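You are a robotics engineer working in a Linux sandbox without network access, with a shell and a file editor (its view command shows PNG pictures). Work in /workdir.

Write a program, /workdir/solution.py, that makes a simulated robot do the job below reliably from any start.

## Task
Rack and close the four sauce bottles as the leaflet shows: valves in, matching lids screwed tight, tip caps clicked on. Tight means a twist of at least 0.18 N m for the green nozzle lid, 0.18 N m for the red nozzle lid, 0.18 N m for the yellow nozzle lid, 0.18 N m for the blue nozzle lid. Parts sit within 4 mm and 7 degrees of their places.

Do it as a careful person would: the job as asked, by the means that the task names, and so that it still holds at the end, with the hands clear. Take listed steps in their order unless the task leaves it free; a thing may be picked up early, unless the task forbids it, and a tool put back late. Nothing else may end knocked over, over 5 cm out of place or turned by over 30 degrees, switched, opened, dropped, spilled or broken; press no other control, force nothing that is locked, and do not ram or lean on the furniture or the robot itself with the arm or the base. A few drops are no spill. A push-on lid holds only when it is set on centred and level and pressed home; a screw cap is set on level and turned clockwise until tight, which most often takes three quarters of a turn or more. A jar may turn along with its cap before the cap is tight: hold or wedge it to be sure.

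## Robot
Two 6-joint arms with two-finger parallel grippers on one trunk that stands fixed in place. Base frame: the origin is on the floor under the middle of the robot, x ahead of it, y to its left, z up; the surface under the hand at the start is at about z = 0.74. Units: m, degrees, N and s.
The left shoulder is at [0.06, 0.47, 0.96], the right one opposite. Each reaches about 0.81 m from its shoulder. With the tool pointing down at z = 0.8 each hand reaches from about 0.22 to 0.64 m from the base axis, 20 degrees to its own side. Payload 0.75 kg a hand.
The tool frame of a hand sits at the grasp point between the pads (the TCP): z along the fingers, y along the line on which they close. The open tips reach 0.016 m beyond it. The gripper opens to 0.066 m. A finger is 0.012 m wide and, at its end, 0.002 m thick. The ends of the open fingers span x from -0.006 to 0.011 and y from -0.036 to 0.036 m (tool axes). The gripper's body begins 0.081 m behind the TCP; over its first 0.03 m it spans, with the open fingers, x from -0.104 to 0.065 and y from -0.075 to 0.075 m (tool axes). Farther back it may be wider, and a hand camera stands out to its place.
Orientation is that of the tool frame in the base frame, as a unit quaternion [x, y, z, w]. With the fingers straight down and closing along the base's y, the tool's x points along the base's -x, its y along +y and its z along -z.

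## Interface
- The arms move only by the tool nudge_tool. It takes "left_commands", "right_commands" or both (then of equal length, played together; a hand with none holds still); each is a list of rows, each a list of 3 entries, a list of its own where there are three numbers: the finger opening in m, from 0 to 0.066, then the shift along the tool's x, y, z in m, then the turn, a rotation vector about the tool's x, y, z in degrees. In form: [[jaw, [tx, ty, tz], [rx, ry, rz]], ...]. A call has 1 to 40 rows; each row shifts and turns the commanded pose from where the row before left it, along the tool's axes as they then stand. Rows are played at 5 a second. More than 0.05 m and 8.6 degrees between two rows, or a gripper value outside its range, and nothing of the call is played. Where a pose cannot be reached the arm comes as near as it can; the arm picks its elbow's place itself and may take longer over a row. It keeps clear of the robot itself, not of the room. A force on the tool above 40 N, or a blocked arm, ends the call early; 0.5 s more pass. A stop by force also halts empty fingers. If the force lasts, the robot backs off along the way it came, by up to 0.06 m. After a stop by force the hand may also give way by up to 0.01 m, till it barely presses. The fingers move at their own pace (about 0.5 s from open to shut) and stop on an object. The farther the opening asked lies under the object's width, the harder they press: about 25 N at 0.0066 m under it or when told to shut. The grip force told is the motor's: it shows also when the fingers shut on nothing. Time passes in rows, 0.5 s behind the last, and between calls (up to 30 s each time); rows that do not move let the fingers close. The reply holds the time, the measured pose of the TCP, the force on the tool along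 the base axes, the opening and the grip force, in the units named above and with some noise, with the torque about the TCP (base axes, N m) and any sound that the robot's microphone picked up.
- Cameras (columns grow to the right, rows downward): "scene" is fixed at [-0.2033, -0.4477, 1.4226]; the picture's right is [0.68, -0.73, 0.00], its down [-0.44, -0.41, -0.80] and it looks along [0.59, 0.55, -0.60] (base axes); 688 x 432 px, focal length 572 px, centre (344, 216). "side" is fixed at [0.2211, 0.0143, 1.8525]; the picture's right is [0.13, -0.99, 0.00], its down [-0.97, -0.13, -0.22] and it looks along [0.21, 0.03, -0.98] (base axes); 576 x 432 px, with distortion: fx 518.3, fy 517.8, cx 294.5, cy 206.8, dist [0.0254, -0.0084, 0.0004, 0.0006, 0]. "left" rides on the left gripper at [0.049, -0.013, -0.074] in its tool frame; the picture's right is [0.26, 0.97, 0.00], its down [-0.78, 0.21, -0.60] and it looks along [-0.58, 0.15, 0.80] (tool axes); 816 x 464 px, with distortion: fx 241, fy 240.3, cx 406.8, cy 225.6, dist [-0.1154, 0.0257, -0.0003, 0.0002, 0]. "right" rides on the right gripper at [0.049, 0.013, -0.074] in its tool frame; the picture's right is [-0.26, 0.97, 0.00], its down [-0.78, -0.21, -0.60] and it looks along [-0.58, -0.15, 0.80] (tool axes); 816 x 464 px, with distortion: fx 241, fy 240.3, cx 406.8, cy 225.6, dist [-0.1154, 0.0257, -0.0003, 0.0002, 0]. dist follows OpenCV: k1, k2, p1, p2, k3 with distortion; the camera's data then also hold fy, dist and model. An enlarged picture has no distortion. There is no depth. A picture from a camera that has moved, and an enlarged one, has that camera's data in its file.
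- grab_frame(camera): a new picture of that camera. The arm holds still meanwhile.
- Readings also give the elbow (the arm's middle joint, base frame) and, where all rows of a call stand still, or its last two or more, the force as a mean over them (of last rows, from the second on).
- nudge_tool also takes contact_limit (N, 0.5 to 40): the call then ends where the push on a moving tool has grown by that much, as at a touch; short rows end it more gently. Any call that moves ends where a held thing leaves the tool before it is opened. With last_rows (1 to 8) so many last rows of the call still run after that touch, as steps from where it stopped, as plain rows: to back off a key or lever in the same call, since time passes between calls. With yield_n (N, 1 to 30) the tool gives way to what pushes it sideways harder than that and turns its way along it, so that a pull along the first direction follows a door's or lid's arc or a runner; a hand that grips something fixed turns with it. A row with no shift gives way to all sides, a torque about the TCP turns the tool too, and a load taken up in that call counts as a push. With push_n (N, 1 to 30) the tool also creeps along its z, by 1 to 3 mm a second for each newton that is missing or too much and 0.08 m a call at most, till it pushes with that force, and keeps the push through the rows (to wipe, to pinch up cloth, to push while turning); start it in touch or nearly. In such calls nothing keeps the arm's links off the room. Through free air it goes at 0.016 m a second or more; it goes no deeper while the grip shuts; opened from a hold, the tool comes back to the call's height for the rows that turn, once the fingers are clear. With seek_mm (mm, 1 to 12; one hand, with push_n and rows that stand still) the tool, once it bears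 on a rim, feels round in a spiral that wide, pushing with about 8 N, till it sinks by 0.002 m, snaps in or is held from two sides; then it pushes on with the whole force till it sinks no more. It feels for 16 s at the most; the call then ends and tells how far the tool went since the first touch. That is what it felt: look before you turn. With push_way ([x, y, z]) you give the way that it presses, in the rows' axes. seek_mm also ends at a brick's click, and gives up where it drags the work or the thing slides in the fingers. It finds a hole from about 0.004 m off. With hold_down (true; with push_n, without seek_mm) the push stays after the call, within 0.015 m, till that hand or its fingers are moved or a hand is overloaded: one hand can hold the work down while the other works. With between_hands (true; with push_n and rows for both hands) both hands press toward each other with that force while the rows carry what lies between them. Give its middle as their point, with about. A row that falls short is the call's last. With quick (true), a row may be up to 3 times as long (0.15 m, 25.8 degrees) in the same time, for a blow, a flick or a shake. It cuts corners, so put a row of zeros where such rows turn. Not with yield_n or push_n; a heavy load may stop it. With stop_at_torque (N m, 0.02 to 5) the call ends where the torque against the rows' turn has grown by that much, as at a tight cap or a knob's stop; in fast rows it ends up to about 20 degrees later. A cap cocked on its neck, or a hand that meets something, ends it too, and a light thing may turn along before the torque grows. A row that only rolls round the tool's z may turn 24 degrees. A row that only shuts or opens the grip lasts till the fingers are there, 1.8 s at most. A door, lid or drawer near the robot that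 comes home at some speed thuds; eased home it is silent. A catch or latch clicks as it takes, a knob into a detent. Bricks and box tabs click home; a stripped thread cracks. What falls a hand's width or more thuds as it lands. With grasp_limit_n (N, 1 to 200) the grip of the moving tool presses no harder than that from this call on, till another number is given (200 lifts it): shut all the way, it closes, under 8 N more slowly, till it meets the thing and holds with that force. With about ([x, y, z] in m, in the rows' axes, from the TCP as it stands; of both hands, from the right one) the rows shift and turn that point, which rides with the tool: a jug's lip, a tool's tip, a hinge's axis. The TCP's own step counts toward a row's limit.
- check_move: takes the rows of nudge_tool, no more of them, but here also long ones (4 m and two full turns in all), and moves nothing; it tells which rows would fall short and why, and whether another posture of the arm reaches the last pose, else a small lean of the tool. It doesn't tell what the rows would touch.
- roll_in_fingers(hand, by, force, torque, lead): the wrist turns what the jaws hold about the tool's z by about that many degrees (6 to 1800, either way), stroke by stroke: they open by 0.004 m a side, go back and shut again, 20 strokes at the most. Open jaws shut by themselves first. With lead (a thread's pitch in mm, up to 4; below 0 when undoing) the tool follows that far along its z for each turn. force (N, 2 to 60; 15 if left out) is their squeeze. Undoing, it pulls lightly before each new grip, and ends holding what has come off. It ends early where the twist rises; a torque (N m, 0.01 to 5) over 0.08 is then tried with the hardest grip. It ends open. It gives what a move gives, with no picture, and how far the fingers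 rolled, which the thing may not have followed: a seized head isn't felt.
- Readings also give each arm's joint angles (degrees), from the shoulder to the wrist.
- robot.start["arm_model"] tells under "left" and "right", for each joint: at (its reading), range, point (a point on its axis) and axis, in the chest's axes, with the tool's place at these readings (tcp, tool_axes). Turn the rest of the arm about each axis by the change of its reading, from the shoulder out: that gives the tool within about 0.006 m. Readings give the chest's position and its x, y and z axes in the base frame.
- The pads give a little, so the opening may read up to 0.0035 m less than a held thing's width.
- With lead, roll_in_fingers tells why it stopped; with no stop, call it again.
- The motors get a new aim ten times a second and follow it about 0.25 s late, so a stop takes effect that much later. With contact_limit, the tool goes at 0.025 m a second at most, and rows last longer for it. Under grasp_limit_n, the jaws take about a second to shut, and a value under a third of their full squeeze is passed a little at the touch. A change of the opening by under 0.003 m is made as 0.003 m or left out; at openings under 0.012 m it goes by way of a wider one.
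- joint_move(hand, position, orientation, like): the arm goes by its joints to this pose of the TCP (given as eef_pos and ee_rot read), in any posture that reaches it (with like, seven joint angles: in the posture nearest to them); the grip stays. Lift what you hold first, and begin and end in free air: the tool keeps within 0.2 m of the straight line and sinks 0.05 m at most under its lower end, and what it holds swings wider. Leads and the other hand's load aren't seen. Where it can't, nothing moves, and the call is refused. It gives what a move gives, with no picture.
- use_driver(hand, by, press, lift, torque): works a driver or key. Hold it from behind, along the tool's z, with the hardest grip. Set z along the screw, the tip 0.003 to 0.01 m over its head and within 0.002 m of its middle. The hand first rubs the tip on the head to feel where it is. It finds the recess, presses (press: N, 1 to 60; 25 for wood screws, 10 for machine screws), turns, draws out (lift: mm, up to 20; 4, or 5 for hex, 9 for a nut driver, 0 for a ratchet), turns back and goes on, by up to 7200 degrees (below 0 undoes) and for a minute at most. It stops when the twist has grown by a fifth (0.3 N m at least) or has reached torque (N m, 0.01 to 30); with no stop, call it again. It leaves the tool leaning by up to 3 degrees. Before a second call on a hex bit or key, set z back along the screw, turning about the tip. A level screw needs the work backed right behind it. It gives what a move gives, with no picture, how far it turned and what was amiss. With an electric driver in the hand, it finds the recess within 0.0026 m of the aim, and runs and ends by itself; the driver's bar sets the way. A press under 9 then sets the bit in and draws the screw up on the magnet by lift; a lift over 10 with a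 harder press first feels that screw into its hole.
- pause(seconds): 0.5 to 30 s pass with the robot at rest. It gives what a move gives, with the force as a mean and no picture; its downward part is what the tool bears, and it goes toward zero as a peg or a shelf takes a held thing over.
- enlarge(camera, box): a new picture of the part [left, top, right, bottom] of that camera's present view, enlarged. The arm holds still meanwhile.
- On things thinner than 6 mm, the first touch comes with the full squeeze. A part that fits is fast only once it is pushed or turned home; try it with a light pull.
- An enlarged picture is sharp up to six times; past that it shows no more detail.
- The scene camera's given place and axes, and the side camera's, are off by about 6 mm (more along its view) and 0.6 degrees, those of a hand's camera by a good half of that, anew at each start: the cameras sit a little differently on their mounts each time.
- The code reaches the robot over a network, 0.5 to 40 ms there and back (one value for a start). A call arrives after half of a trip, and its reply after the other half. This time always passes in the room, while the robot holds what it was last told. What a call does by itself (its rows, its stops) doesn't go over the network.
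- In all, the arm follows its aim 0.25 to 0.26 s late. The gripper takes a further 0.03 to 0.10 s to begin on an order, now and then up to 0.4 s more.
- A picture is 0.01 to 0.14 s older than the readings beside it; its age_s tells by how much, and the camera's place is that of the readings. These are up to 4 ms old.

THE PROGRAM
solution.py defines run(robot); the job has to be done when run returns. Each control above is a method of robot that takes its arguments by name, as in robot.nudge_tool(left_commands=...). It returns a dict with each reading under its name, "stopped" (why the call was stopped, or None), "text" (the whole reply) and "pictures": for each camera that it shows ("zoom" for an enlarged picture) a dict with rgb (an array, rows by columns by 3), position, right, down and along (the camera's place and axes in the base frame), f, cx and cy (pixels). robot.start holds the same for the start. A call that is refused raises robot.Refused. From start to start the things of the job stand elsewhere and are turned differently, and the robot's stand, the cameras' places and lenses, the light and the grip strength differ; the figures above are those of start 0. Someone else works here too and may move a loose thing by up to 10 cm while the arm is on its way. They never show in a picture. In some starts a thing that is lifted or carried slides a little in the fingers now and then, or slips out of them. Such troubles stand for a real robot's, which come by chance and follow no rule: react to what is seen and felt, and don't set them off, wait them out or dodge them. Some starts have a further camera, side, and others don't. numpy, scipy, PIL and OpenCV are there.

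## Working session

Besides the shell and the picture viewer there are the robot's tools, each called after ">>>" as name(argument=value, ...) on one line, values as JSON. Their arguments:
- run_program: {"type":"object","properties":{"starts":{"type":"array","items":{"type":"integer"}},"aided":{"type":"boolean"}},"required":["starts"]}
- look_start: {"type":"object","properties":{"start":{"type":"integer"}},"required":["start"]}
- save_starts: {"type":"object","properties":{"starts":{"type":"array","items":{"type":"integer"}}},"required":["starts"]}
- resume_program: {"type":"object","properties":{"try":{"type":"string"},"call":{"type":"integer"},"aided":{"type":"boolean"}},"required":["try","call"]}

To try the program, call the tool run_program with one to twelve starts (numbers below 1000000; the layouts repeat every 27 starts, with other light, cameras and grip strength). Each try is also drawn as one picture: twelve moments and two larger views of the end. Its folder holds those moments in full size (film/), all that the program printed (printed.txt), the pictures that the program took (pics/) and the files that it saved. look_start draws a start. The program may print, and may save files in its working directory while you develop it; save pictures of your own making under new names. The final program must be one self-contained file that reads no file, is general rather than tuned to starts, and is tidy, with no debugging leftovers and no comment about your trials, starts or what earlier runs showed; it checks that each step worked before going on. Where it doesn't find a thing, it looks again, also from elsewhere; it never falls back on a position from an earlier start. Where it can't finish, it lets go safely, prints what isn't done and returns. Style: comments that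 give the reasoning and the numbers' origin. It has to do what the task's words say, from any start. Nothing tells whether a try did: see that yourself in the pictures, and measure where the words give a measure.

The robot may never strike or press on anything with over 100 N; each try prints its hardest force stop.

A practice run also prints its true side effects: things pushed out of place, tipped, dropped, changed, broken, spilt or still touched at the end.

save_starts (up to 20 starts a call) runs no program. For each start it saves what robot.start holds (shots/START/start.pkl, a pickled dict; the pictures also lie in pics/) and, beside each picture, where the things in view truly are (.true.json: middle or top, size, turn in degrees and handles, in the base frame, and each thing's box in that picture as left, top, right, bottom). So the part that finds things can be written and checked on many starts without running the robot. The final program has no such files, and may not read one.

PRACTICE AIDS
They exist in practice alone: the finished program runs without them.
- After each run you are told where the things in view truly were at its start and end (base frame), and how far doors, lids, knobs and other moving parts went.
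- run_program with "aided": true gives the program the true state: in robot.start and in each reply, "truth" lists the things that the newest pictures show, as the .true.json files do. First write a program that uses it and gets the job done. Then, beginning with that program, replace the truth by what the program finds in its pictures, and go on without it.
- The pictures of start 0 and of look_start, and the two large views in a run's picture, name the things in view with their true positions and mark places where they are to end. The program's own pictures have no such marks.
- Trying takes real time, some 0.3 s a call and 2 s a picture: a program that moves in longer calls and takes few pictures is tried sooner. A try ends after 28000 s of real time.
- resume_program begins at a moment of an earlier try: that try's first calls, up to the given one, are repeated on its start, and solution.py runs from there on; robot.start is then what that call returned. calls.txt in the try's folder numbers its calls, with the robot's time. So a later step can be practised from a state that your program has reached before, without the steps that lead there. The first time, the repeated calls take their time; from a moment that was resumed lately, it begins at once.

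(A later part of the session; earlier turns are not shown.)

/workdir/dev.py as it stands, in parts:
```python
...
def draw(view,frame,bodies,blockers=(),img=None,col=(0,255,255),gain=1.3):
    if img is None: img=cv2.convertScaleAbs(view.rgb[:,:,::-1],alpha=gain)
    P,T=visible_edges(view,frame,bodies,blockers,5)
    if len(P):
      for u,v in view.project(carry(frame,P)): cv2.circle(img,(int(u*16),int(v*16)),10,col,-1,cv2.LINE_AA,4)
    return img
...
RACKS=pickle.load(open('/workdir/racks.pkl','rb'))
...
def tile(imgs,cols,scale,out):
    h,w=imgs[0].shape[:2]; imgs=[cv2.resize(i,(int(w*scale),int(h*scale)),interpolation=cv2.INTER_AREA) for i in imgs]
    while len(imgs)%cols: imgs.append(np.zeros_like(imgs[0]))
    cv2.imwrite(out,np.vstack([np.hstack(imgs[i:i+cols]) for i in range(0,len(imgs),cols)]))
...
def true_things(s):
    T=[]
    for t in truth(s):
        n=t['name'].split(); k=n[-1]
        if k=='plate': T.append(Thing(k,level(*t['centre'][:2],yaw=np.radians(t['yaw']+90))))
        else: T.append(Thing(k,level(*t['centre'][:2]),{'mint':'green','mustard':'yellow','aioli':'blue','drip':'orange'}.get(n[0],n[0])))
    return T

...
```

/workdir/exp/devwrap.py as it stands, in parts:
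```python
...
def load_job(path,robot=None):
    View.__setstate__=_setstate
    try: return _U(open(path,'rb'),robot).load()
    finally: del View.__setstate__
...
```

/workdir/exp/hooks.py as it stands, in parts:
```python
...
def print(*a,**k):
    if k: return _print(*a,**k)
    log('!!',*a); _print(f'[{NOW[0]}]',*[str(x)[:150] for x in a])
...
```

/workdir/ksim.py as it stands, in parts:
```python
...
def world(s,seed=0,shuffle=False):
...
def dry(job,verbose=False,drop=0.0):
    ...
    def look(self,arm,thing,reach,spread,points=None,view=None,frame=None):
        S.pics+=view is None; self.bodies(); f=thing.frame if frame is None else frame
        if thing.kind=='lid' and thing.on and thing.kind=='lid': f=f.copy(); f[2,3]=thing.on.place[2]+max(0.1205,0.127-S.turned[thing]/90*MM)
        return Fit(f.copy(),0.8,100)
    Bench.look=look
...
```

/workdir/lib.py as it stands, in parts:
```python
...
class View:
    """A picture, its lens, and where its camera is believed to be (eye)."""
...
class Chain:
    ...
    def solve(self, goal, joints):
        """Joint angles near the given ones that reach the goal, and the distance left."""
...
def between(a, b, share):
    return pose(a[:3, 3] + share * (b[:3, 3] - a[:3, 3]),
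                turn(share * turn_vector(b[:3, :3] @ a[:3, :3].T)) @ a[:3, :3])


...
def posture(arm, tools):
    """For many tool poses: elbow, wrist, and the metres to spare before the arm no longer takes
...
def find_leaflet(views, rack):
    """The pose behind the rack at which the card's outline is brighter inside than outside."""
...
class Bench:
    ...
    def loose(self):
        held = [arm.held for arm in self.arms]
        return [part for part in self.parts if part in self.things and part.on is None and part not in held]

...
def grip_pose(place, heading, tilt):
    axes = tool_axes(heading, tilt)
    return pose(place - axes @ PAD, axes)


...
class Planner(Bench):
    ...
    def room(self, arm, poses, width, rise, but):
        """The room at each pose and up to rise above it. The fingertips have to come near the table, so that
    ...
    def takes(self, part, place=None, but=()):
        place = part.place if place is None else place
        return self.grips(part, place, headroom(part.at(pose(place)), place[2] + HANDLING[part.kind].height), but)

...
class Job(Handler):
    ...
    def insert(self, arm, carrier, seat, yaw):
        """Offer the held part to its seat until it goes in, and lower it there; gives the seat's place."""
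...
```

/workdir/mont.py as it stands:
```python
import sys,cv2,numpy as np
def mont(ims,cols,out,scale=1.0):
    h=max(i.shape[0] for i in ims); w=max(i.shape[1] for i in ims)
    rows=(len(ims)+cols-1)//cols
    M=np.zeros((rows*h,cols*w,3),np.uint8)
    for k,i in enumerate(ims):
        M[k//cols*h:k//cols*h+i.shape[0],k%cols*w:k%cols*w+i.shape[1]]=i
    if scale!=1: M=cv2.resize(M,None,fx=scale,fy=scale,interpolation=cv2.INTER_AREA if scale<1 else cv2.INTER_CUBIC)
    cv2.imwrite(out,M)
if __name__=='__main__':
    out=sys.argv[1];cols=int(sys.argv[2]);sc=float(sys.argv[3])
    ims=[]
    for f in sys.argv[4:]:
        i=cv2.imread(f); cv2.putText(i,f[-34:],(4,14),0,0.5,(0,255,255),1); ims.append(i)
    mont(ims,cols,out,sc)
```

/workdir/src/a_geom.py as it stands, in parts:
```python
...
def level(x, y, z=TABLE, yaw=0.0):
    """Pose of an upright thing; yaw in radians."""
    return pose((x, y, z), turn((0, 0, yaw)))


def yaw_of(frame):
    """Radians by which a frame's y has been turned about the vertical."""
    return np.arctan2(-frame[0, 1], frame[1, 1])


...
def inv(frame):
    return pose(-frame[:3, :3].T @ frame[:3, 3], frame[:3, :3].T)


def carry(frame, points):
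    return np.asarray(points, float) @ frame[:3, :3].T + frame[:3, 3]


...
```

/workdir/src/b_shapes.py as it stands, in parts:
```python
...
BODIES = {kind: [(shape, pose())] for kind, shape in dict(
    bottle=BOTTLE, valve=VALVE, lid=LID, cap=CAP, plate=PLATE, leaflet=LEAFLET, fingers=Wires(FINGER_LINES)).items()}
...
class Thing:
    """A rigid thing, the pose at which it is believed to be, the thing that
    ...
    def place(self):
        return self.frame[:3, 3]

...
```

```bash
cd /workdir && export OMP_NUM_THREADS=1; sed -i 's/        return Fit(f.copy(),0.8,100)/        if thing is not arm.held and f[2,3]<TABLE: f=raised(f,TABLE-f[2,3])\n        return Fit(f.copy(),0.8,100)/' ksim.py; (timeout 560 python3 ksim.py $(seq 0 2 26) > /tmp/k0.txt 2>&1 & timeout 560 python3 ksim.py $(seq 1 2 25) > /tmp/k1.txt 2>&1; wait); sort -n /tmp/k0.txt /tmp/k1.txt | cut -c1-330
```

```text
0 [0.56 0.04] OK cpu 12 calls 500 s 985 moves 18 low [] tilt 50 l40/115/40 r45/75/40 l25/120/40 r40/115/40  
1 [0.44 0.04] OK cpu 12 calls 475 s 905 moves 16 low [] tilt 60 l10/120/40 l25/120/40 l0/120/40 r10/120/40  
2 [0.51 0.04] OK cpu 14 calls 506 s 972 moves 19 low [] tilt 45 l20/120/40 r40/105/40 l10/120/40 r25/120/40  
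3 [ 0.46 -0.05] FAIL 14 cpu 15 calls 426 s 794 moves 16 low [] tilt 35 r25/120/40 l15/120/40 r0/120/40  ['no hand has room for the yellow lid']
4 [0.57 0.04] OK cpu 15 calls 548 s 1070 moves 21 low [] tilt 40 l35/105/40 r45/65/40 l25/120/40 r40/105/40  
5 [0.46 0.09] FAIL 13 cpu 15 calls 424 s 797 moves 16 low [] tilt 55 l20/120/40 l15/120/40 l0/120/40  ['no hand has room for the valve']
6 [0.46 0.03] OK cpu 12 calls 475 s 925 moves 16 low [] tilt 55 l15/120/40 l30/120/40 l0/120/40 r15/120/40  
7 [0.5  0.03] OK cpu 14 calls 488 s 931 moves 18 low [] tilt 55 l20/120/40 r40/115/40 l10/120/40 r20/120/40  
8 [ 0.46 -0.01] OK cpu 13 calls 481 s 911 moves 17 low [('yellow cap', 2.9)] tilt 45 l25/120/40 r15/120/40 l10/120/40 r0/120/40  
9 [ 0.46 -0.02] OK cpu 13 calls 468 s 899 moves 16 low [] tilt 50 l25/120/40 r15/120/40 l10/120/40 r0/120/40  
10 [ 0.55 -0.12] OK cpu 15 calls 522 s 1004 moves 21 low [] tilt 55 r40/120/40 r20/120/40 l45/80/40 r10/120/40  
11 [0.55 0.05] FAIL 15 cpu 12 calls 520 s 999 moves 16 low [] tilt 55 l35/120/40 r45/80/40 l20/120/40 r40/115/40  ['no hand has room for the red cap']
12 [0.56 0.09] OK cpu 14 calls 518 s 1007 moves 20 low [] tilt 45 l25/120/40 l35/100/40 l15/120/40 r45/85/40  
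13 [0.46 0.02] OK cpu 13 calls 471 s 917 moves 16 low [] tilt 55 l15/120/40 r25/120/40 l0/120/40 r10/120/40  
14 [ 0.57 -0.02] OK cpu 14 calls 518 s 1035 moves 20 low [] tilt 60 l45/85/40 r40/100/40 l40/120/40 r25/120/40  
15 [ 0.51 -0.11] OK cpu 14 calls 490 s 931 moves 19 low [] tilt 45 r20/120/40 r10/120/40 r35/100/40 r0/120/40  
16 [ 0.61 -0.01] OK cpu 14 calls 582 s 1142 moves 22 low [] tilt 55 l45/50/40 r45/75/40 l40/90/40 r40/105/40  
17 [ 0.56 -0.03] FAIL 15 cpu 14 calls 538 s 1033 moves 18 low [] tilt 55 l45/85/40 r40/110/40 l40/120/40 r25/120/40  ['no hand has room for the green cap']
18 [0.5  0.03] OK cpu 12 calls 480 s 919 moves 17 low [] tilt 45 l25/120/40 r40/115/40 l10/120/40 r20/120/40  
19 [ 0.52 -0.06] OK cpu 13 calls 486 s 945 moves 18 low [] tilt 50 r40/115/40 r20/120/40 l35/120/40 r10/120/40  
20 [ 0.61 -0.01] FAIL 13 cpu 14 calls 519 s 984 moves 19 low [] tilt 55 l45/60/40 l40/95/40 r40/105/40  ['no hand has room for the yellow lid', 'no hand has room for the green cap']
21 [0.45 0.1 ] OK cpu 14 calls 490 s 931 moves 18 low [] tilt 45 l0/120/40 l15/120/40 l0/120/40 r25/120/40  
22 [0.47 0.08] OK cpu 14 calls 491 s 951 moves 18 low [('valve', 1.2)] tilt 50 l5/120/40 l20/120/40 l0/120/40 r20/120/40  
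23 [0.52 0.02] OK cpu 12 calls 488 s 954 moves 17 low [] tilt 45 l25/120/40 r40/110/40 l15/120/40 r20/120/40  
24 [0.52 0.04] OK cpu 12 calls 478 s 936 moves 17 low [] tilt 45 l25/120/40 r40/100/40 l10/120/40 r25/120/40  
25 [ 0.57 -0.01] OK cpu 13 calls 510 s 1018 moves 19 low [] tilt 50 l45/85/40 r40/100/40 l40/120/40 r25/120/40  
26 [0.52 0.03] OK cpu 14 calls 494 s 972 moves 19 low [] tilt 45 l30/120/40 r40/100/40 l15/120/40 r25/120/40  
```

```bash
cd /workdir && export OMP_NUM_THREADS=1; cat > t60.py <<'EOF'
from ksim import *
for s in range(27):
    job=world(s)
    o=[]
    for p in job.parts[1:]:
        r=carry(inv(job.rack.frame),p.place)
        if r[0]>0.03 and abs(r[1])<0.24: 
            t=job.takes(p); o.append((p.name,*(r[:2]*1000).round().astype(int).tolist(),round(1000*max(g.room.max() for g in t))))
    l=inv(job.rack.frame)@job.leaflet.frame
    print(s,job.rack.place[:2].round(2),'leaf',(l[:2,3]*1000).round(),round(np.degrees(yaw_of(l))),o)
EOF
python3 t60.py
```

```text
0 [0.56 0.04] leaf [145.  -0.] -9 []
1 [0.44 0.04] leaf [196.  74.] -7 []
2 [0.51 0.04] leaf [183.   2.] 6 [('red cap', 108, -198, 15)]
3 [ 0.46 -0.05] leaf [106.  -4.] 6 [('valve', 32, 232, 15)]
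4 [0.57 0.04] leaf [166.  26.] 10 []
5 [0.46 0.09] leaf [156.  59.] 0 [('yellow bottle', 48, 224, 15), ('blue lid', 90, -212, 15), ('blue cap', 86, -125, 13)]
6 [0.46 0.03] leaf [138.   8.] -3 [('green cap', 85, -144, 15)]
7 [0.5  0.03] leaf [144.  69.] 6 [('green lid', 149, -211, 15), ('red cap', 87, -133, 15)]
8 [ 0.46 -0.01] leaf [143.  79.] -4 [('blue lid', 90, -117, 15), ('yellow cap', 87, 91, 15)]
9 [ 0.46 -0.02] leaf [161.   2.] 2 [('red cap', 88, -83, 15)]
10 [ 0.55 -0.12] leaf [167.  -7.] 7 [('yellow bottle', 43, 225, 15), ('blue lid', 117, -187, 15)]
11 [0.55 0.05] leaf [124.  25.] 2 [('valve', 100, -170, 10), ('red cap', 91, 59, 8)]
12 [0.56 0.09] leaf [118.  74.] -6 []
13 [0.46 0.02] leaf [216.  64.] 6 [('valve', 103, -130, 15), ('yellow cap', 122, 33, 12)]
14 [ 0.57 -0.02] leaf [158.  10.] 4 []
15 [ 0.51 -0.11] leaf [148.  60.] -3 []
16 [ 0.61 -0.01] leaf [140.  17.] -8 [('yellow bottle', 74, 227, 15)]
17 [ 0.56 -0.03] leaf [159. -12.] 1 [('blue lid', 94, -232, 15), ('green cap', 77, -126, 8)]
18 [0.5  0.03] leaf [128.  49.] -4 []
19 [ 0.52 -0.06] leaf [139.  72.] -5 [('valve', 80, 182, -3), ('valve', 96, -157, 15)]
20 [ 0.61 -0.01] leaf [120.  21.] -8 [('green cap', 71, -134, 3)]
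21 [0.45 0.1 ] leaf [155.  37.] 4 [('red cap', 107, 47, 15)]
22 [0.47 0.08] leaf [126.  -8.] -8 [('blue cap', 93, 92, 15)]
23 [0.52 0.02] leaf [149.  41.] -7 [('yellow lid', 66, -239, 15), ('yellow cap', 72, -146, 12)]
24 [0.52 0.04] leaf [123.  15.] 1 []
25 [ 0.57 -0.01] leaf [226. -28.] -6 [('yellow bottle', 36, 226, 15)]
26 [0.52 0.03] leaf [134.  -4.] -9 []
```

```bash
cd /workdir && export OMP_NUM_THREADS=1; cat > t61.py <<'EOF'
from ksim import *
for s in map(int,sys.argv[1:]):
    job=world(s); S=dry(job)
    l=inv(job.rack.frame)@job.leaflet.frame
    print(s,job.rack.place[:2].round(2),'leaf',(l[:2,3]*1000).round(),round(np.degrees(yaw_of(l))))
    for p in job.loose():
        r=carry(inv(job.rack.frame),p.place); t=job.takes(p)
        print('  ',p.name,(p.place[:2]*1000).round(),(r[:2]*1000).round(),[(g.room*1000).round().astype(int).tolist() for g in t])
EOF
python3 t61.py 3 5 20 17 11
```

```text
3 [ 0.46 -0.05] leaf [106.  -4.] 6
   yellow lid [ 247. -392.] [-215. -337.] [[-168, -160, -149, -138, -127, -117, -107, -98, -89, -81, -74, -68, -63], [-19, -21, -20, -17, -14, -10, -10, -11, -11, -15, -17, -12, -14]]
   yellow cap [ 314. -355.] [-148. -300.] [[-157, -149, -138, -127, -116, -106, -96, -87, -79, -71, -64, -58, -53], [6, 6, 7, 9, 11, 14, 12, 8, 6, 4, 2, 1, -10]]
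5 [0.46 0.09] leaf [156.  59.] 0
   valve [256. 438.] [-197.  352.] [[-22, -24, -23, -21, -18, -14, -11, -15, -3, -18, -13, -22, -16], [-196, -188, -177, -166, -156, -145, -136, -126, -118, -110, -103, -97, -92]]
   blue lid [ 548. -124.] [  90. -212.] [[-100, -92, -81, -70, -59, -49, -39, -30, -25, -27, -29, -21, -15], [-1000, 10, 15, 15, 15, 15, 15, 15, 15, 15, 15, 15, 15]]
   blue cap [543. -37.] [  86. -125.] [[-59, -51, -40, -29, -21, -22, -13, -25, -14, -26, -17, -15, -15], [-28, -20, -20, -15, -13, -10, 2, 1, -1, 0, 0, -5, -9]]
20 [ 0.61 -0.01] leaf [120.  21.] -8
   yellow lid [ 777. -294.] [ 169. -286.] [[-267, -259, -248, -237, -227, -217, -207, -197, -189, -181, -174, -167, -162], [-82, -73, -62, -52, -41, -31, -21, -23, -25, -12, -14, -12, -24]]
   green cap [ 681. -141.] [  71. -134.] [[-161, -153, -142, -131, -121, -111, -101, -92, -83, -76, -69, -63, -58], [-60, -52, -41, -30, -21, -22, -12, -14, -23, -12, -16, -14, -14]]
   yellow cap [425. 170.] [-188.  175.] [[15, 15, 15, 15, 15, 15, 15, 15, 15, 15, 15, 12, 2], [-81, -72, -61, -51, -40, -30, -24, -25, -27, -11, -11, -21, -18]]
17 [ 0.56 -0.03] leaf [159. -12.] 1
   green cap [ 641. -153.] [  77. -126.] [[-150, -141, -131, -120, -109, -99, -89, -80, -72, -64, -57, -51, -46], [-36, -28, -20, -20, -12, -22, -16, -14, -8, -9, -12, -12, -8]]
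11 [0.55 0.05] leaf [124.  25.] 2
   red cap [647. 105.] [91. 59.] [[-53, -45, -34, -23, -21, -22, -16, -18, -14, -29, -19, -17, -12], [-131, -123, -112, -102, -91, -81, -71, -62, -54, -46, -39, -33, -36]]
```

```bash
cd /workdir && ls shots/3/pics; python3 mont.py v/a.png 3 0.75 shots/{3,5,20,17,11,19}/pics/*scene.png
```

```text
000_left.json
000_left.png
000_left.true.json
000_right.json
000_right.png
000_right.true.json
000_scene.json
000_scene.png
000_scene.true.json
000_side.json
000_side.png
000_side.true.json
```

View /workdir/v/a.png

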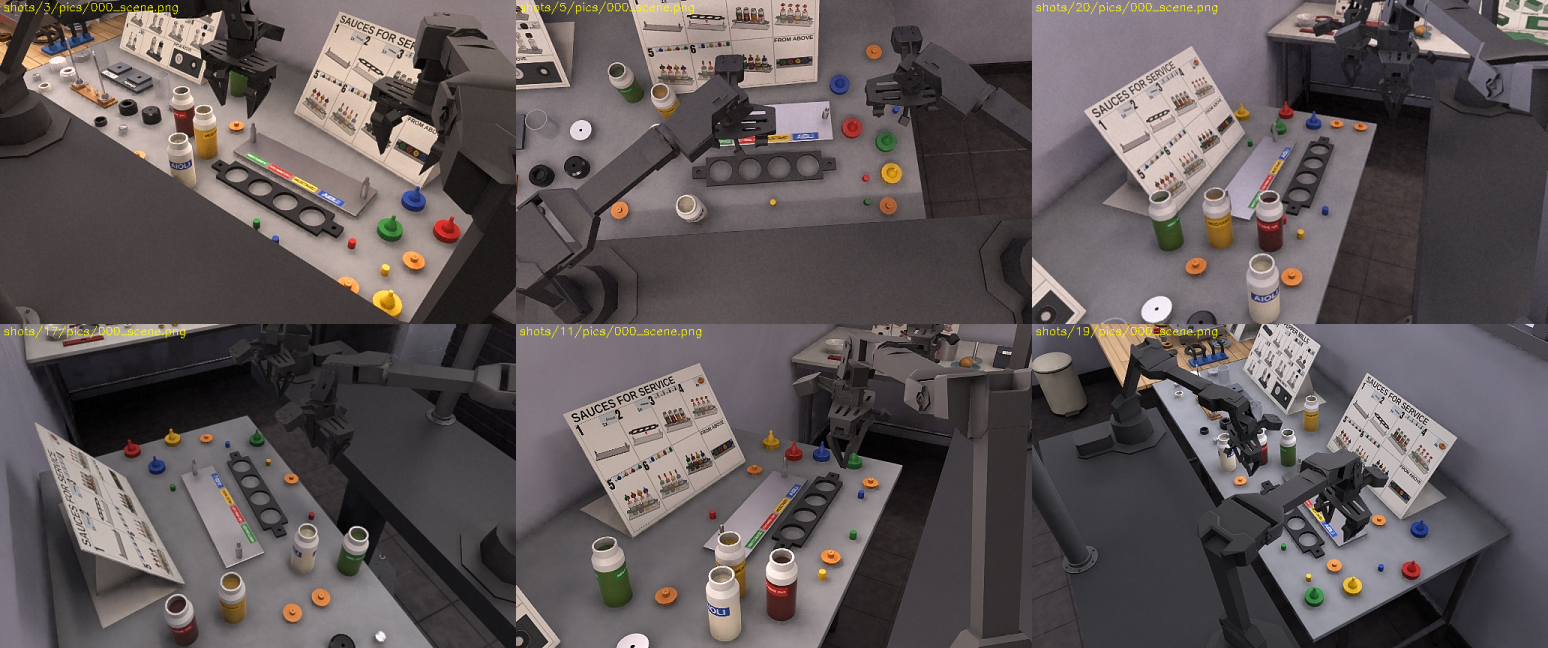

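```bash
cd /workdir && export OMP_NUM_THREADS=1; cat > t62.py <<'EOF'
from ksim import *
job=world(3); a=job.arms[1]
print(np.degrees(a.chain.limits).round(), a.chain.shoulder, a.chain.points)
for place in [(0.247,-0.392,0.766),(0.256,-0.438,0.759),(0.23,-0.44,0.752),(0.777,-0.294,0.766)]:
  b=np.degrees(np.arctan2(place[1]+0.47,place[0]-0.06))
  for t in ((-30,-20,-10,0) if place[0]<0.5 else (30,40,45,50,55,60)):
    P=grip_pose(np.array(place),b,t); j=a.joints
    for s in np.linspace(0,1,8): j,m=a.chain.solve(between(a.tool,P,s),j)
    e,w,sp=posture(a,P[None]); print(place,t,np.degrees(j).round(),round(m,4),'len',np.linalg.norm(w-a.chain.shoulder).round(3),'spare',sp.round(3))
EOF
python3 t62.py; python3 - <<'EOF'
import sys; sys.path.insert(0,'/workdir')
from dev import *
P=[]
for s in range(27):
    for t in true_things(s):
        if t.round:
            d=min(np.hypot(t.place[0]-0.06,t.place[1]-y) for y in (0.47,-0.47)); P.append((round(d,3),s,t.name,t.place[:2].round(3).tolist()))
P.sort(); print(P[:8]); print(P[-10:])
EOF
```

```text
[[-175.  175.]
 [-104.   70.]
 [   2.  178.]
 [-175.  175.]
 [-105.  126.]
 [-175.  175.]] [ 0.06   -0.4698  0.9601] [[ 0.06   -0.4698  0.9121]
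 [ 0.06   -0.4698  0.9601]
 [ 0.0685 -0.4653  1.2658]
 [ 0.2418 -0.3726  1.2287]
 [ 0.3285 -0.3263  1.2101]
 [ 0.3272 -0.3271  1.1054]]
(0.247, -0.392, 0.766) -30 [ 23.  23. 129.  -0.  58.  -0.] 0.0 len 0.312 spare [0.04]
(0.247, -0.392, 0.766) -20 [ 23.  17. 136.  -0.  47.  -0.] 0.0 len 0.279 spare [0.029]
(0.247, -0.392, 0.766) -10 [ 23.  11. 144.  -0.  36.  -0.] 0.0 len 0.244 spare [0.004]
(0.247, -0.392, 0.766) 0 [ 23.   6. 151.   0.  23.  -0.] 0.0 len 0.208 spare [-0.032]
(0.256, -0.438, 0.759) -30 [  9.  24. 130.  -0.  56.  -0.] 0.0 len 0.309 spare [0.038]
(0.256, -0.438, 0.759) -20 [  9.  18. 137.  -0.  45.  -0.] 0.0 len 0.275 spare [0.027]
(0.256, -0.438, 0.759) -10 [  9.  12. 145.  -0.  33.  -0.] 0.0 len 0.24 spare [-0.]
(0.256, -0.438, 0.759) 0 [  9.   7. 152.   0.  21.  -0.] 0.0 len 0.203 spare [-0.037]
(0.23, -0.44, 0.752) -30 [ 10.  23. 135.  -0.  51.  -0.] 0.0 len 0.283 spare [0.033]
(0.23, -0.44, 0.752) -20 [ 10.  17. 143.  -0.  40.  -0.] 0.0 len 0.249 spare [0.009]
(0.23, -0.44, 0.752) -10 [ 10.  11. 150.  -0.  29.  -0.] 0.0 len 0.214 spare [-0.026]
(0.23, -0.44, 0.752) 0 [ 10.   7. 157.   0.  16.  -0.] 0.0 len 0.177 spare [-0.063]
(0.777, -0.294, 0.766) 30 [14. 70.  2.  0. 64. -0.] 0.0497 len 0.637 spare [-0.036]
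(0.777, -0.294, 0.766) 40 [14. 70. 20.  0. 43. -0.] 0.0545 len 0.607 spare [-0.041]
(0.777, -0.294, 0.766) 45 [14. 70. 34.  0. 29. -0.] 0.0242 len 0.594 spare [-0.011]
(0.777, -0.294, 0.766) 50 [14. 68. 43.  0. 18. -0.] 0.0 len 0.582 spare [-0.002]
(0.777, -0.294, 0.766) 55 [14. 67. 49.  0.  9. -0.] 0.0 len 0.572 spare [-0.009]
(0.777, -0.294, 0.766) 60 [14. 66. 54. -9. -0.  9.] 0.0 len 0.564 spare [-0.07]
[(np.float64(0.18), 1, 'blue bottle', [0.236, 0.431]), (np.float64(0.197), 6, 'blue bottle', [0.224, 0.36]), (np.float64(0.199), 5, 'valve', [0.256, 0.438]), (np.float64(0.203), 3, 'yellow lid', [0.247, -0.392]), (np.float64(0.212), 22, 'valve', [0.272, 0.473]), (np.float64(0.214), 22, 'blue bottle', [0.255, 0.383]), (np.float64(0.226), 13, 'green bottle', [0.273, 0.394]), (np.float64(0.228), 22, 'valve', [0.207, 0.296])]
[(np.float64(0.687), 11, 'valve', [0.654, -0.124]), (np.float64(0.687), 26, 'green bottle', [0.734, 0.338]), (np.float64(0.691), 11, 'red cap', [0.647, 0.105]), (np.float64(0.699), 24, 'valve', [0.727, -0.261]), (np.float64(0.702), 25, 'blue lid', [0.736, -0.279]), (np.float64(0.703), 20, 'green cap', [0.681, -0.141]), (np.float64(0.708), 12, 'yellow lid', [0.718, -0.208]), (np.float64(0.711), 17, 'red bottle', [0.742, 0.269]), (np.float64(0.713), 0, 'valve', [0.77, 0.408]), (np.float64(0.738), 20, 'yellow lid', [0.777, -0.294])]
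```

```bash
cd /workdir && export OMP_NUM_THREADS=1; cat > t63.py <<'EOF'
from dev import *
L={}; imgs=[]
for s in range(27):
    st=pickle.load(open(f'shots/{s}/start.pkl','rb')); x,y,a=RACKS[s]; rack=Thing('rack',level(x,y,yaw=np.radians(a)))
    V=[View(p) for c,p in st['pictures'].items()]
    F=find_leaflet(V,rack); l=inv(rack.frame)@F; L[s]=l
    w=''
    try:
        j=load_job(f'worlds/{s}.pkl'); m=inv(j.rack.frame)@j.leaflet.frame; w=((m[:2,3]*1000).round(),round(np.degrees(yaw_of(m)))); L[s]=m
    except FileNotFoundError: pass
    print(s,(l[:2,3]*1000).round(),round(np.degrees(yaw_of(l))),w)
    v=View(st['pictures']['scene']); imgs.append(draw(v,rack.frame@L[s],BODIES['leaflet']))
pickle.dump(L,open('leaflets.pkl','wb')); tile(imgs,6,0.38,'v/a.png')
EOF
python3 t63.py | paste - - - 
```

```text
0 [144.   4.] -14 	1 [142.   4.] -2 	2 [170. -10.] 0 (array([161.,  -5.]), 0)
3 [175. -42.] -11 	4 [117.  -0.] -7 (array([117.,   4.]), -6)	5 [103.  64.] 1 (array([93., 55.]), 2)
6 [170.  19.] -1 	7 [175.  95.] -9 (array([161., 100.]), -11)	8 [138.  22.] -1 
9 [173. -14.] 2 (array([161., -23.]), 1)	10 [91. 88.] 0 (array([92., 81.]), 1)	11 [177.   0.] -8 
12 [172.  16.] 15 (array([166.,  21.]), 10)	13 [164.  -9.] 3 	14 [150. -23.] 8 (array([147., -26.]), 8)
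15 [172.  49.] -13 (array([169.,  51.]), -12)	16 [130.  36.] -8 	17 [178. -29.] 7 
18 [141.  19.] 1 	19 [178.  14.] 1 	20 [117.  26.] -1 (array([108.,  24.]), -1)
21 [183.   7.] 5 	22 [114.  23.] 15 (array([112.,  13.]), 12)	23 [136.   3.] 0 
24 [153. -16.] -4 	25 [162.  61.] -5 	26 [ 92. -27.] -2 
```

View /workdir/v/a.png

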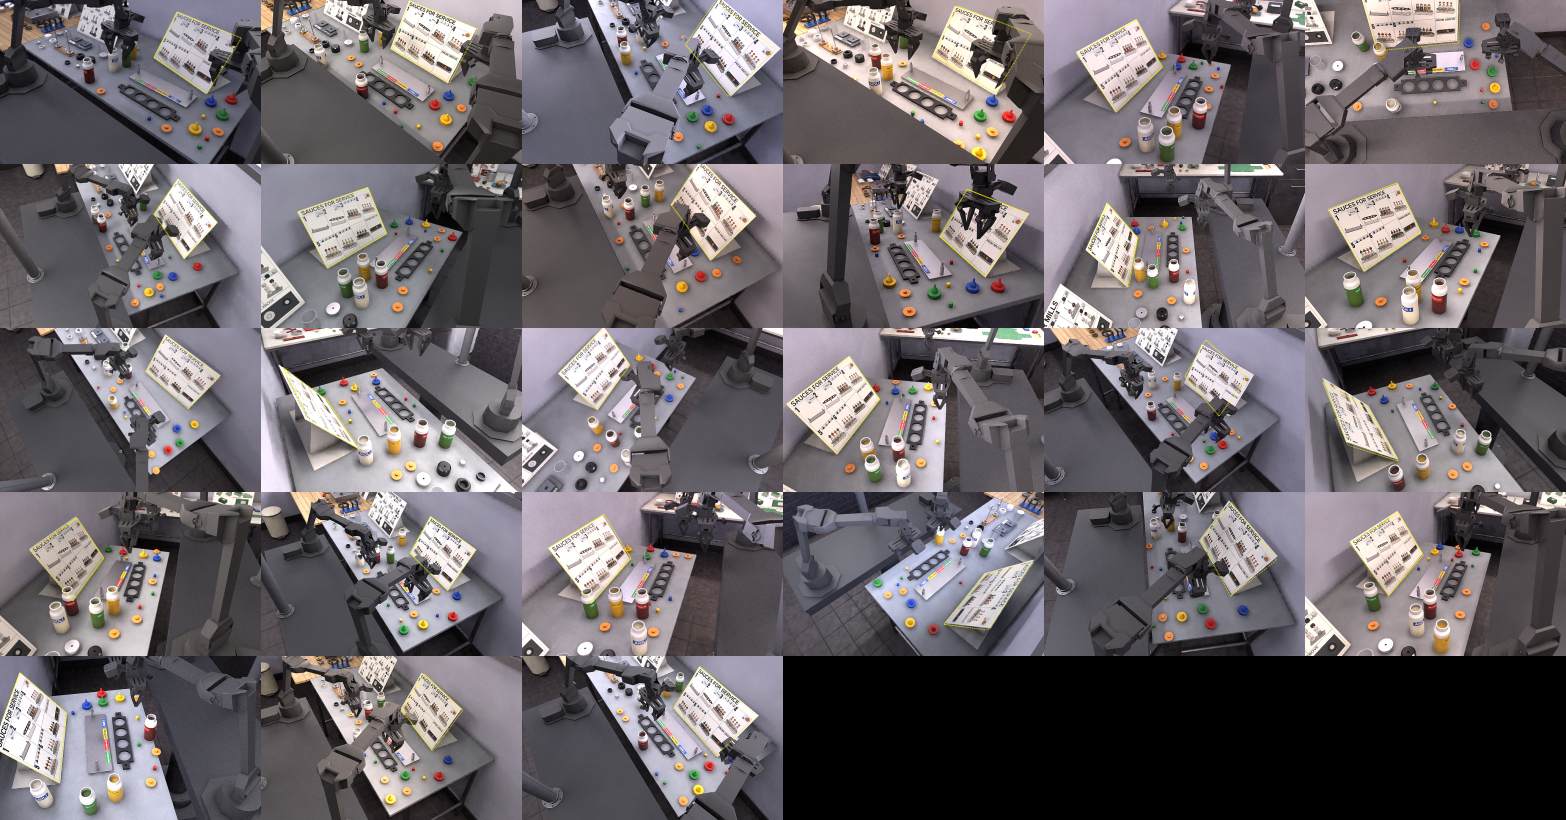

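```bash
cd /workdir; wc -l src/*.py; cat src/a_geom.py src/b_shapes.py
```

```text
    93 src/a_geom.py
   271 src/b_shapes.py
   229 src/c_vision.py
   270 src/d_arm.py
   168 src/e_plan.py
   238 src/f_scene.py
   265 src/g_bench.py
   276 src/h_work.py
   573 src/i_job.py
  2383 total
import collections
import contextlib
import copy
import functools
import itertools

import cv2
import numpy as np
from scipy.sparse import csr_matrix
from scipy.sparse.csgraph import dijkstra
from scipy.spatial import ConvexHull, KDTree
from scipy.spatial.distance import cdist
from scipy.spatial.transform import Rotation

MM = 0.001
UP = np.array([0.0, 0.0, 1.0])
TABLE = 0.74


# ---------------------------------------------------------------- rigid poses

def turn(vector):
    """Rotation matrix of a rotation vector in radians."""
    return cv2.Rodrigues(np.asarray(vector, float))[0]


def turn_vector(matrix):
    return Rotation.from_matrix(matrix).as_rotvec()


def pose(place=(0, 0, 0), axes=None):
    out = np.eye(4)
    out[:3, 3] = place
    if axes is not None:
        out[:3, :3] = axes
    return out


def level(x, y, z=TABLE, yaw=0.0):
    """Pose of an upright thing; yaw in radians."""
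    return pose((x, y, z), turn((0, 0, yaw)))


def yaw_of(frame):
    """Radians by which a frame's y has been turned about the vertical."""
    return np.arctan2(-frame[0, 1], frame[1, 1])


def levelled(frame):
    return level(*frame[:3, 3], yaw_of(frame))


def raised(frame, height):
    return pose(UP * height) @ frame


def inv(frame):
    return pose(-frame[:3, :3].T @ frame[:3, 3], frame[:3, :3].T)


def carry(frame, points):
    return np.asarray(points, float) @ frame[:3, :3].T + frame[:3, 3]


def twist(delta):
    """Pose of a shift (first three numbers) and a rotation vector (last three)."""
    return pose(delta[:3], turn(delta[3:]))


def untwist(frame):
    return np.r_[frame[:3, 3], turn_vector(frame[:3, :3])]


def around(points, reach):
    """The points, each moved by reach in all six directions."""
    return np.vstack([points + shift for shift in reach * np.r_[np.eye(3), -np.eye(3)]])


def unit(vector):
    return vector / (np.linalg.norm(vector, axis=-1, keepdims=True) + 1e-12)


def lean(frame):
    """Degrees between a frame's z and the vertical."""
    return np.degrees(np.arccos(np.clip(frame[2, 2], -1, 1)))


def tool_axes(heading, tilt):
    """Tool axes with level jaws, tilted from straight down toward the heading (degrees)."""
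    a, t = np.radians([heading, tilt])
    z = np.array([np.sin(t) * np.cos(a), np.sin(t) * np.sin(a), -np.cos(t)])
    y = np.array([-np.sin(a), np.cos(a), 0.0])
    return np.column_stack([np.cross(y, z), y, z])


# --------------------------------------------------------------------- shapes
# Every shape gives, in its own frame: edges(eye), the points and tangents of its edges as
# seen from eye; hides(eye, points), which points it covers; distance(points), how far
# they are from it; and corners, which enclose it. A part's skin dots its outside.

def line_edges(a, b, step):
    a, b = np.asarray(a, float), np.asarray(b, float)
    count = max(2, int(np.linalg.norm(b - a) / step))
    share = (np.arange(count)[:, None] + 0.5) / count
    return a + share * (b - a), np.tile(unit(b - a), (count, 1))


def ring_edges(centre, radius, step):
    angle = np.linspace(0, 2 * np.pi, max(12, int(2 * np.pi * radius / step)), endpoint=False)
    c, s = np.cos(angle), np.sin(angle)
    return np.add(centre, radius * np.c_[c, s, 0 * c]), np.c_[-s, c, 0 * c]


def loop_edges(corners, step):
    return [line_edges(a, b, step) for a, b in zip(corners, np.roll(corners, -1, axis=0))]


def join(edges):
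    return np.vstack([e[0] for e in edges]), np.vstack([e[1] for e in edges])


class Round:
    """A body of revolution. profile: (radius, height) from the foot up;
    rings: the circles that show as edges; bore: one inside its mouth; all in mm."""

    def __init__(self, profile, rings, bore=None):
        self.bore = None if bore is None else np.array(bore) * MM
        self.profile = np.array(profile, float) * MM
        self.rings = np.array(rings, float) * MM
        self.radius = self.profile[:, 0].max()
        self.height = self.profile[-1, 1]
        self.corners = self.circles(self.profile)
        heights = np.linspace(0, self.height, int(self.height / 0.02) + 2)
        self.skin = np.vstack([(0, 0, 0), self.circles([self.profile[self.profile[:, 0].argmax()]]),
                               self.circles(zip(np.interp(heights, *self.profile.T[::-1]), heights))])

    @staticmethod
    def circles(sections):
        return np.array([(r * np.cos(a), r * np.sin(a), z) for r, z in sections for a in np.arange(8) * np.pi / 4])

    def width(self, height):
        return 2 * np.interp(height, self.profile[:, 1], self.profile[:, 0])

    def resting(self, degrees):
        """Its pose on the ground at that angle from upright: its middle over the origin, its top toward x."""
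        angle = np.radians(degrees)
        sine, cosine = np.sin(angle), np.cos(angle)
        return pose((-sine * self.height / 2, 0, (self.profile @ (sine, -cosine)).max()), turn((0, angle, 0)))

    def distance(self, points):
        flat = np.stack([np.hypot(points[:, 0], points[:, 1]), points[:, 2]], 1)
        starts, spans = self.profile[:-1], np.diff(self.profile, axis=0)
        offsets = flat[:, None] - starts
        share = np.clip((offsets * spans).sum(2) / (spans ** 2).sum(1), 0, 1)
        wall = np.linalg.norm(offsets - share[..., None] * spans, axis=2).min(1)
        inside = flat[:, 0] < np.interp(flat[:, 1], self.profile[:, 1], self.profile[:, 0])
        return np.where(inside, np.maximum(np.maximum(flat[:, 1] - self.height, -flat[:, 1]), -wall), wall)

    def edges(self, eye, step):
        found = [ring_edges((0, 0, z), r, step) for r, z in self.rings]
        far, bearing = np.hypot(eye[0], eye[1]), np.arctan2(eye[1], eye[0])
        for (r0, z0), (r1, z1) in zip(self.profile, self.profile[1:]):
            if z1 - z0 < 1.5 * MM:
                continue
            # The outline of a cone lies where its normal is square to the line of sight.
            cosine = (r0 + (r1 - r0) / (z1 - z0) * (eye[2] - z0)) / max(far, 1e-9)
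            if abs(cosine) < 1:
                for angle in (bearing - np.arccos(cosine), bearing + np.arccos(cosine)):
                    c, s = np.cos(angle), np.sin(angle)
                    found.append(line_edges((r0 * c, r0 * s, z0), (r1 * c, r1 * s, z1), step))
        points, tangents = join(found)
        seen = ~self.hides(eye, points, -0.08 * MM)
        found = [(points[seen], tangents[seen])]
        if self.bore is not None and eye[2] > self.height:
            points, tangents = ring_edges((0, 0, self.bore[1]), self.bore[0], step)
            mouth = points + (eye - points) * (self.height - self.bore[1]) / (eye[2] - self.bore[1])
            seen = np.hypot(mouth[:, 0], mouth[:, 1]) < self.bore[0] + 1 * MM
            found.append((points[seen], tangents[seen]))
        return join(found)

    def hides(self, eye, points, margin):
        ray = eye - points
        rise = np.where(np.abs(ray[:, 2]) < 1e-9, 1e-9, ray[:, 2])
        hidden = np.zeros(len(points), bool)
        for (r0, z0), (r1, z1) in zip(self.profile, self.profile[1:]):
            if z1 - z0 < 0.2 * MM:
                continue
            ends = (np.array([[z0 - margin], [z1 + margin]]) - points[:, 2]) / rise
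            first, last = np.maximum(ends.min(0), 0), np.minimum(ends.max(0), 1)
            slope = (r1 - r0) / (z1 - z0)
            radius, growth = r0 + margin + slope * (points[:, 2] - z0), slope * rise
            # Squared distance from the axis less squared radius is a parabola along the ray.
            a = (ray[:, :2] ** 2).sum(1) - growth ** 2
            b = (points[:, :2] * ray[:, :2]).sum(1) - radius * growth
            c = (points[:, :2] ** 2).sum(1) - radius ** 2
            for t in (first, last, np.clip(-b / np.where(a > 1e-12, a, 1e-12), first, last)):
                hidden |= (first < last) & (a * t * t + 2 * b * t + c < 0)
        return hidden


class Slab:
    """A flat part: an outline (counter-clockwise), round holes (x, y, radius)
    and printed rectangles (x0, x1, y0, y1) on its top, all in mm."""

    def __init__(self, outline, height, holes=(), prints=(), walls=True):
        self.outline = np.array(outline, float) * MM
        self.height = height * MM
        self.holes = np.array(holes, float).reshape(-1, 3) * MM
        self.prints = np.array(prints, float).reshape(-1, 4) * MM
        self.walls = walls
        self.corners = np.array([(x, y, z) for x, y in self.outline for z in (0, self.height)])
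        self.skin = np.vstack([self.corners, join(loop_edges(self.corners[::2], 0.015))[0]])
        # Each outline here is a union of rectangles that straddle the line y = 0.
        spans = [(half, self.outline[np.abs(self.outline[:, 1]) >= half, 0])
                 for half in np.unique(np.abs(self.outline[:, 1]))]
        self.boxes = [(np.array([xs.min(), -half, 0]), np.array([xs.max(), half, self.height])) for half, xs in spans]

    def distance(self, points):
        beyond = [np.maximum(low - points, points - high) for low, high in self.boxes]
        return np.min([np.linalg.norm(np.maximum(b, 0), axis=1) + np.minimum(b.max(1), 0) for b in beyond], axis=0)

    def edges(self, eye, step):
        found = []
        for z in (self.height, 0.0) if self.walls else (self.height,):
            found += loop_edges(np.c_[self.outline, np.full(len(self.outline), z)], step)
            found += [ring_edges((x, y, z), r, step) for x, y, r in self.holes]
        for x0, x1, y0, y1 in self.prints:
            corners = np.c_[[x0, x1, x1, x0], [y0, y0, y1, y1], np.full(4, self.height)]
            found += loop_edges(corners, step)
        points, tangents = join(found)
        seen = ~self.hides(eye, points, -0.1 * MM)
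        return points[seen], tangents[seen]

    def covers(self, xy, margin):
        inside = np.zeros(len(xy), bool)
        for low, high in self.boxes:
            inside |= ((xy > low[:2] - margin) & (xy < high[:2] + margin)).all(1)
        for x, y, r in self.holes:
            inside &= np.hypot(xy[:, 0] - x, xy[:, 1] - y) > r - margin
        return inside

    def hides(self, eye, points, margin):
        ray = eye - points
        rise = np.where(np.abs(ray[:, 2]) < 1e-9, 1e-9, ray[:, 2])
        hidden = np.zeros(len(points), bool)
        for z in np.array([0.02, 0.25, 0.5, 0.75, 0.98]) * self.height:
            t = (z - points[:, 2]) / rise
            hidden |= (t > 0) & (t < 1) & self.covers(points[:, :2] + t[:, None] * ray[:, :2], margin)
        return hidden


class Block:
    """A convex body given by its corners, with the lines (two ends each) that show as edges; in mm."""

    def __init__(self, corners, lines=()):
        self.corners = np.array(corners, float) * MM
        self.planes = np.unique(ConvexHull(self.corners).equations.round(7), axis=0)
        self.lines = np.array(lines, float) * MM

    def distance(self, points):
        return (points @ self.planes[:, :3].T + self.planes[:, 3]).max(1)

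    def edges(self, eye, step):
        return join([line_edges(a, b, step) for a, b in self.lines])

    def hides(self, eye, points, margin):
        depth = points @ self.planes[:, :3].T + self.planes[:, 3] - margin
        rate = (eye - points) @ self.planes[:, :3].T
        t = -depth / np.where(np.abs(rate) < 1e-12, 1e-12, rate)
        enter = np.where(rate < 0, t, 0).max(1)
        leave = np.where(rate >= 0, t, 1).min(1)
        return np.maximum(enter, 0) < np.minimum(leave, 1)


# The parts' sizes in mm, measured in enlarged pictures from several sides.
BOTTLE = Round([(27.5, 0), (27.5, 106.1), (21, 117.4), (21, 133.3), (20.1, 134)],
               [(27.5, 0), (27.5, 91.9), (27.5, 106.1), (21, 117.4), (21, 133.3), (18.5, 134)], bore=(17, 132.5))
VALVE = Round([(16, 0), (16.5, 8.9), (20.6, 8.9), (20.6, 10.9), (7, 10.9), (7, 20.9), (6, 21.9)],
              [(16, 0), (20.6, 8.9), (20.6, 10.9), (7, 10.9), (7, 20.9), (6, 21.9)])
LID = Round([(25.3, 0), (25.3, 16.8), (24.6, 17.8), (13.45, 17.8), (11.1, 27.4), (4, 41.9), (4, 51), (2.6, 52.9)],
            [(25.3, 0), (25.3, 16.8), (24.6, 17.8), (13.45, 17.8), (4, 41.9), (2.6, 52.9)])
CAP = Round([(7.95, 0), (7.95, 10.1), (7.1, 18.3), (6.3, 19)], [(7.95, 0), (7.1, 18.3)])
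POST = Round([(7.9, 0), (7.9, 42.5), (4.45, 42.5), (4.45, 57.2), (2.5, 61)], [(7.9, 0), (7.9, 42.5)])

# The rack's frame: on the table midway between the posts, y along them, x away from the robot.
SLOTS = np.array([108, 36, -36, -108]) * MM
POSTS = np.array([162, -162]) * MM
BASE = Slab([(-61.6, -177.5), (41.3, -177.5), (41.3, 177.5), (-61.6, 177.5)], 9,
            prints=[(-59.3, -40.7, y - 33, y + 33) for y in SLOTS / MM], walls=False)
PLATE = Slab([(-35.9, -144), (-14.9, -144), (-14.9, -178), (14.9, -178), (14.9, -144), (35.9, -144),
              (35.9, 144), (14.9, 144), (14.9, 178), (-14.9, 178), (-14.9, 144), (-35.9, 144)], 10,
             holes=[(0, y, 28.45) for y in SLOTS / MM] + [(0, y, 5.2) for y in POSTS / MM])

# The leaflet: an A3 card that leans back by 30 degrees on a prop, from the middle of its foot.
CARD = [(0, 210, 0), (0, -210, 0), (148.5, -210, 257), (148.5, 210, 257)]
LEAFLET = Block(CARD + [(180, 210, 0), (180, -210, 0)], [(CARD[k - 1], CARD[k]) for k in range(4)])


def finger(side, sections):
    """A piece of a shut finger from its sections (z, least x, most x, least y, most y) in the tool's frame."""
    return side, Block([(x, side * y, z) for z, x0, x1, y0, y1 in sections for x in (x0, x1) for y in (y0, y1)])


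# What the fingers hide from the hand's camera: a blade and a thick root each.
FINGERS = [finger(side, sections) for side in (1, -1) for sections in (
    [(16, -1.3, 8.7, 0, 2.3), (-40, -23, 19, 6, 25)], [(-36, -24, 21, 5, 29), (-50, -30, 27, 6, 31), (-80, -30, 27, 6, 31)])]

# The fingers' outline against the table, wide open: the tip's edge, the far inner and the near outer edge.
FINGER_LINES = [[(x, side * (33 + y), z) for x, y, z in ends] for side in (1, -1) for ends in (
    [(-0.94, 0, 16), (8.65, 0, 16)], [(-0.94, 0, 16), (-10.15, 2.57, -10)], [(8.65, 2.59, 16), (13.99, 13.92, -10)])]


class Wires:
    """Lines (two ends each, in mm) that hide nothing."""

    def __init__(self, lines):
        self.lines = np.array(lines, float) * MM
        self.corners = self.lines.reshape(-1, 3)

    edges = Block.edges


BODIES = {kind: [(shape, pose())] for kind, shape in dict(
    bottle=BOTTLE, valve=VALVE, lid=LID, cap=CAP, plate=PLATE, leaflet=LEAFLET, fingers=Wires(FINGER_LINES)).items()}
BODIES["rack"] = [(BASE, pose())] + [(POST, pose((0, y, BASE.height))) for y in POSTS]


class Thing:
    """A rigid thing, the pose at which it is believed to be, the thing that
    it has been set on, and whether it has been screwed or clicked fast there."""

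    def __init__(self, kind, frame, colour=None, angle=0):
        self.kind, self.colour = kind, colour
        self.on, self.fast = None, False
        self.shape = BODIES[kind][0][0]
        self.round = isinstance(self.shape, Round)
        self.lay(frame, angle)

    def lay(self, frame, angle=0):
        """A toppled part keeps a level frame on the table, in which it rests at that angle from upright."""
        self.frame, self.angle = frame, angle
        self.bodies = [(self.shape, self.shape.resting(angle))] if angle else BODIES[self.kind]

    @property
    def name(self):
        return self.kind if self.colour in (None, "orange") else f"{self.colour} {self.kind}"

    @property
    def place(self):
        return self.frame[:3, 3]

    def at(self, frame, angle=0):
        """A stand-in for the thing at another pose."""
        return Thing(self.kind, frame, self.colour, angle)

    def placed(self):
        return [(shape, self.frame @ at) for shape, at in self.bodies]

    def corners(self):
        return np.vstack([carry(at, shape.corners) for shape, at in self.placed()])


def bodies_of(things, but=()):
    return [body for thing in things if thing not in but for body in thing.placed()]
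```

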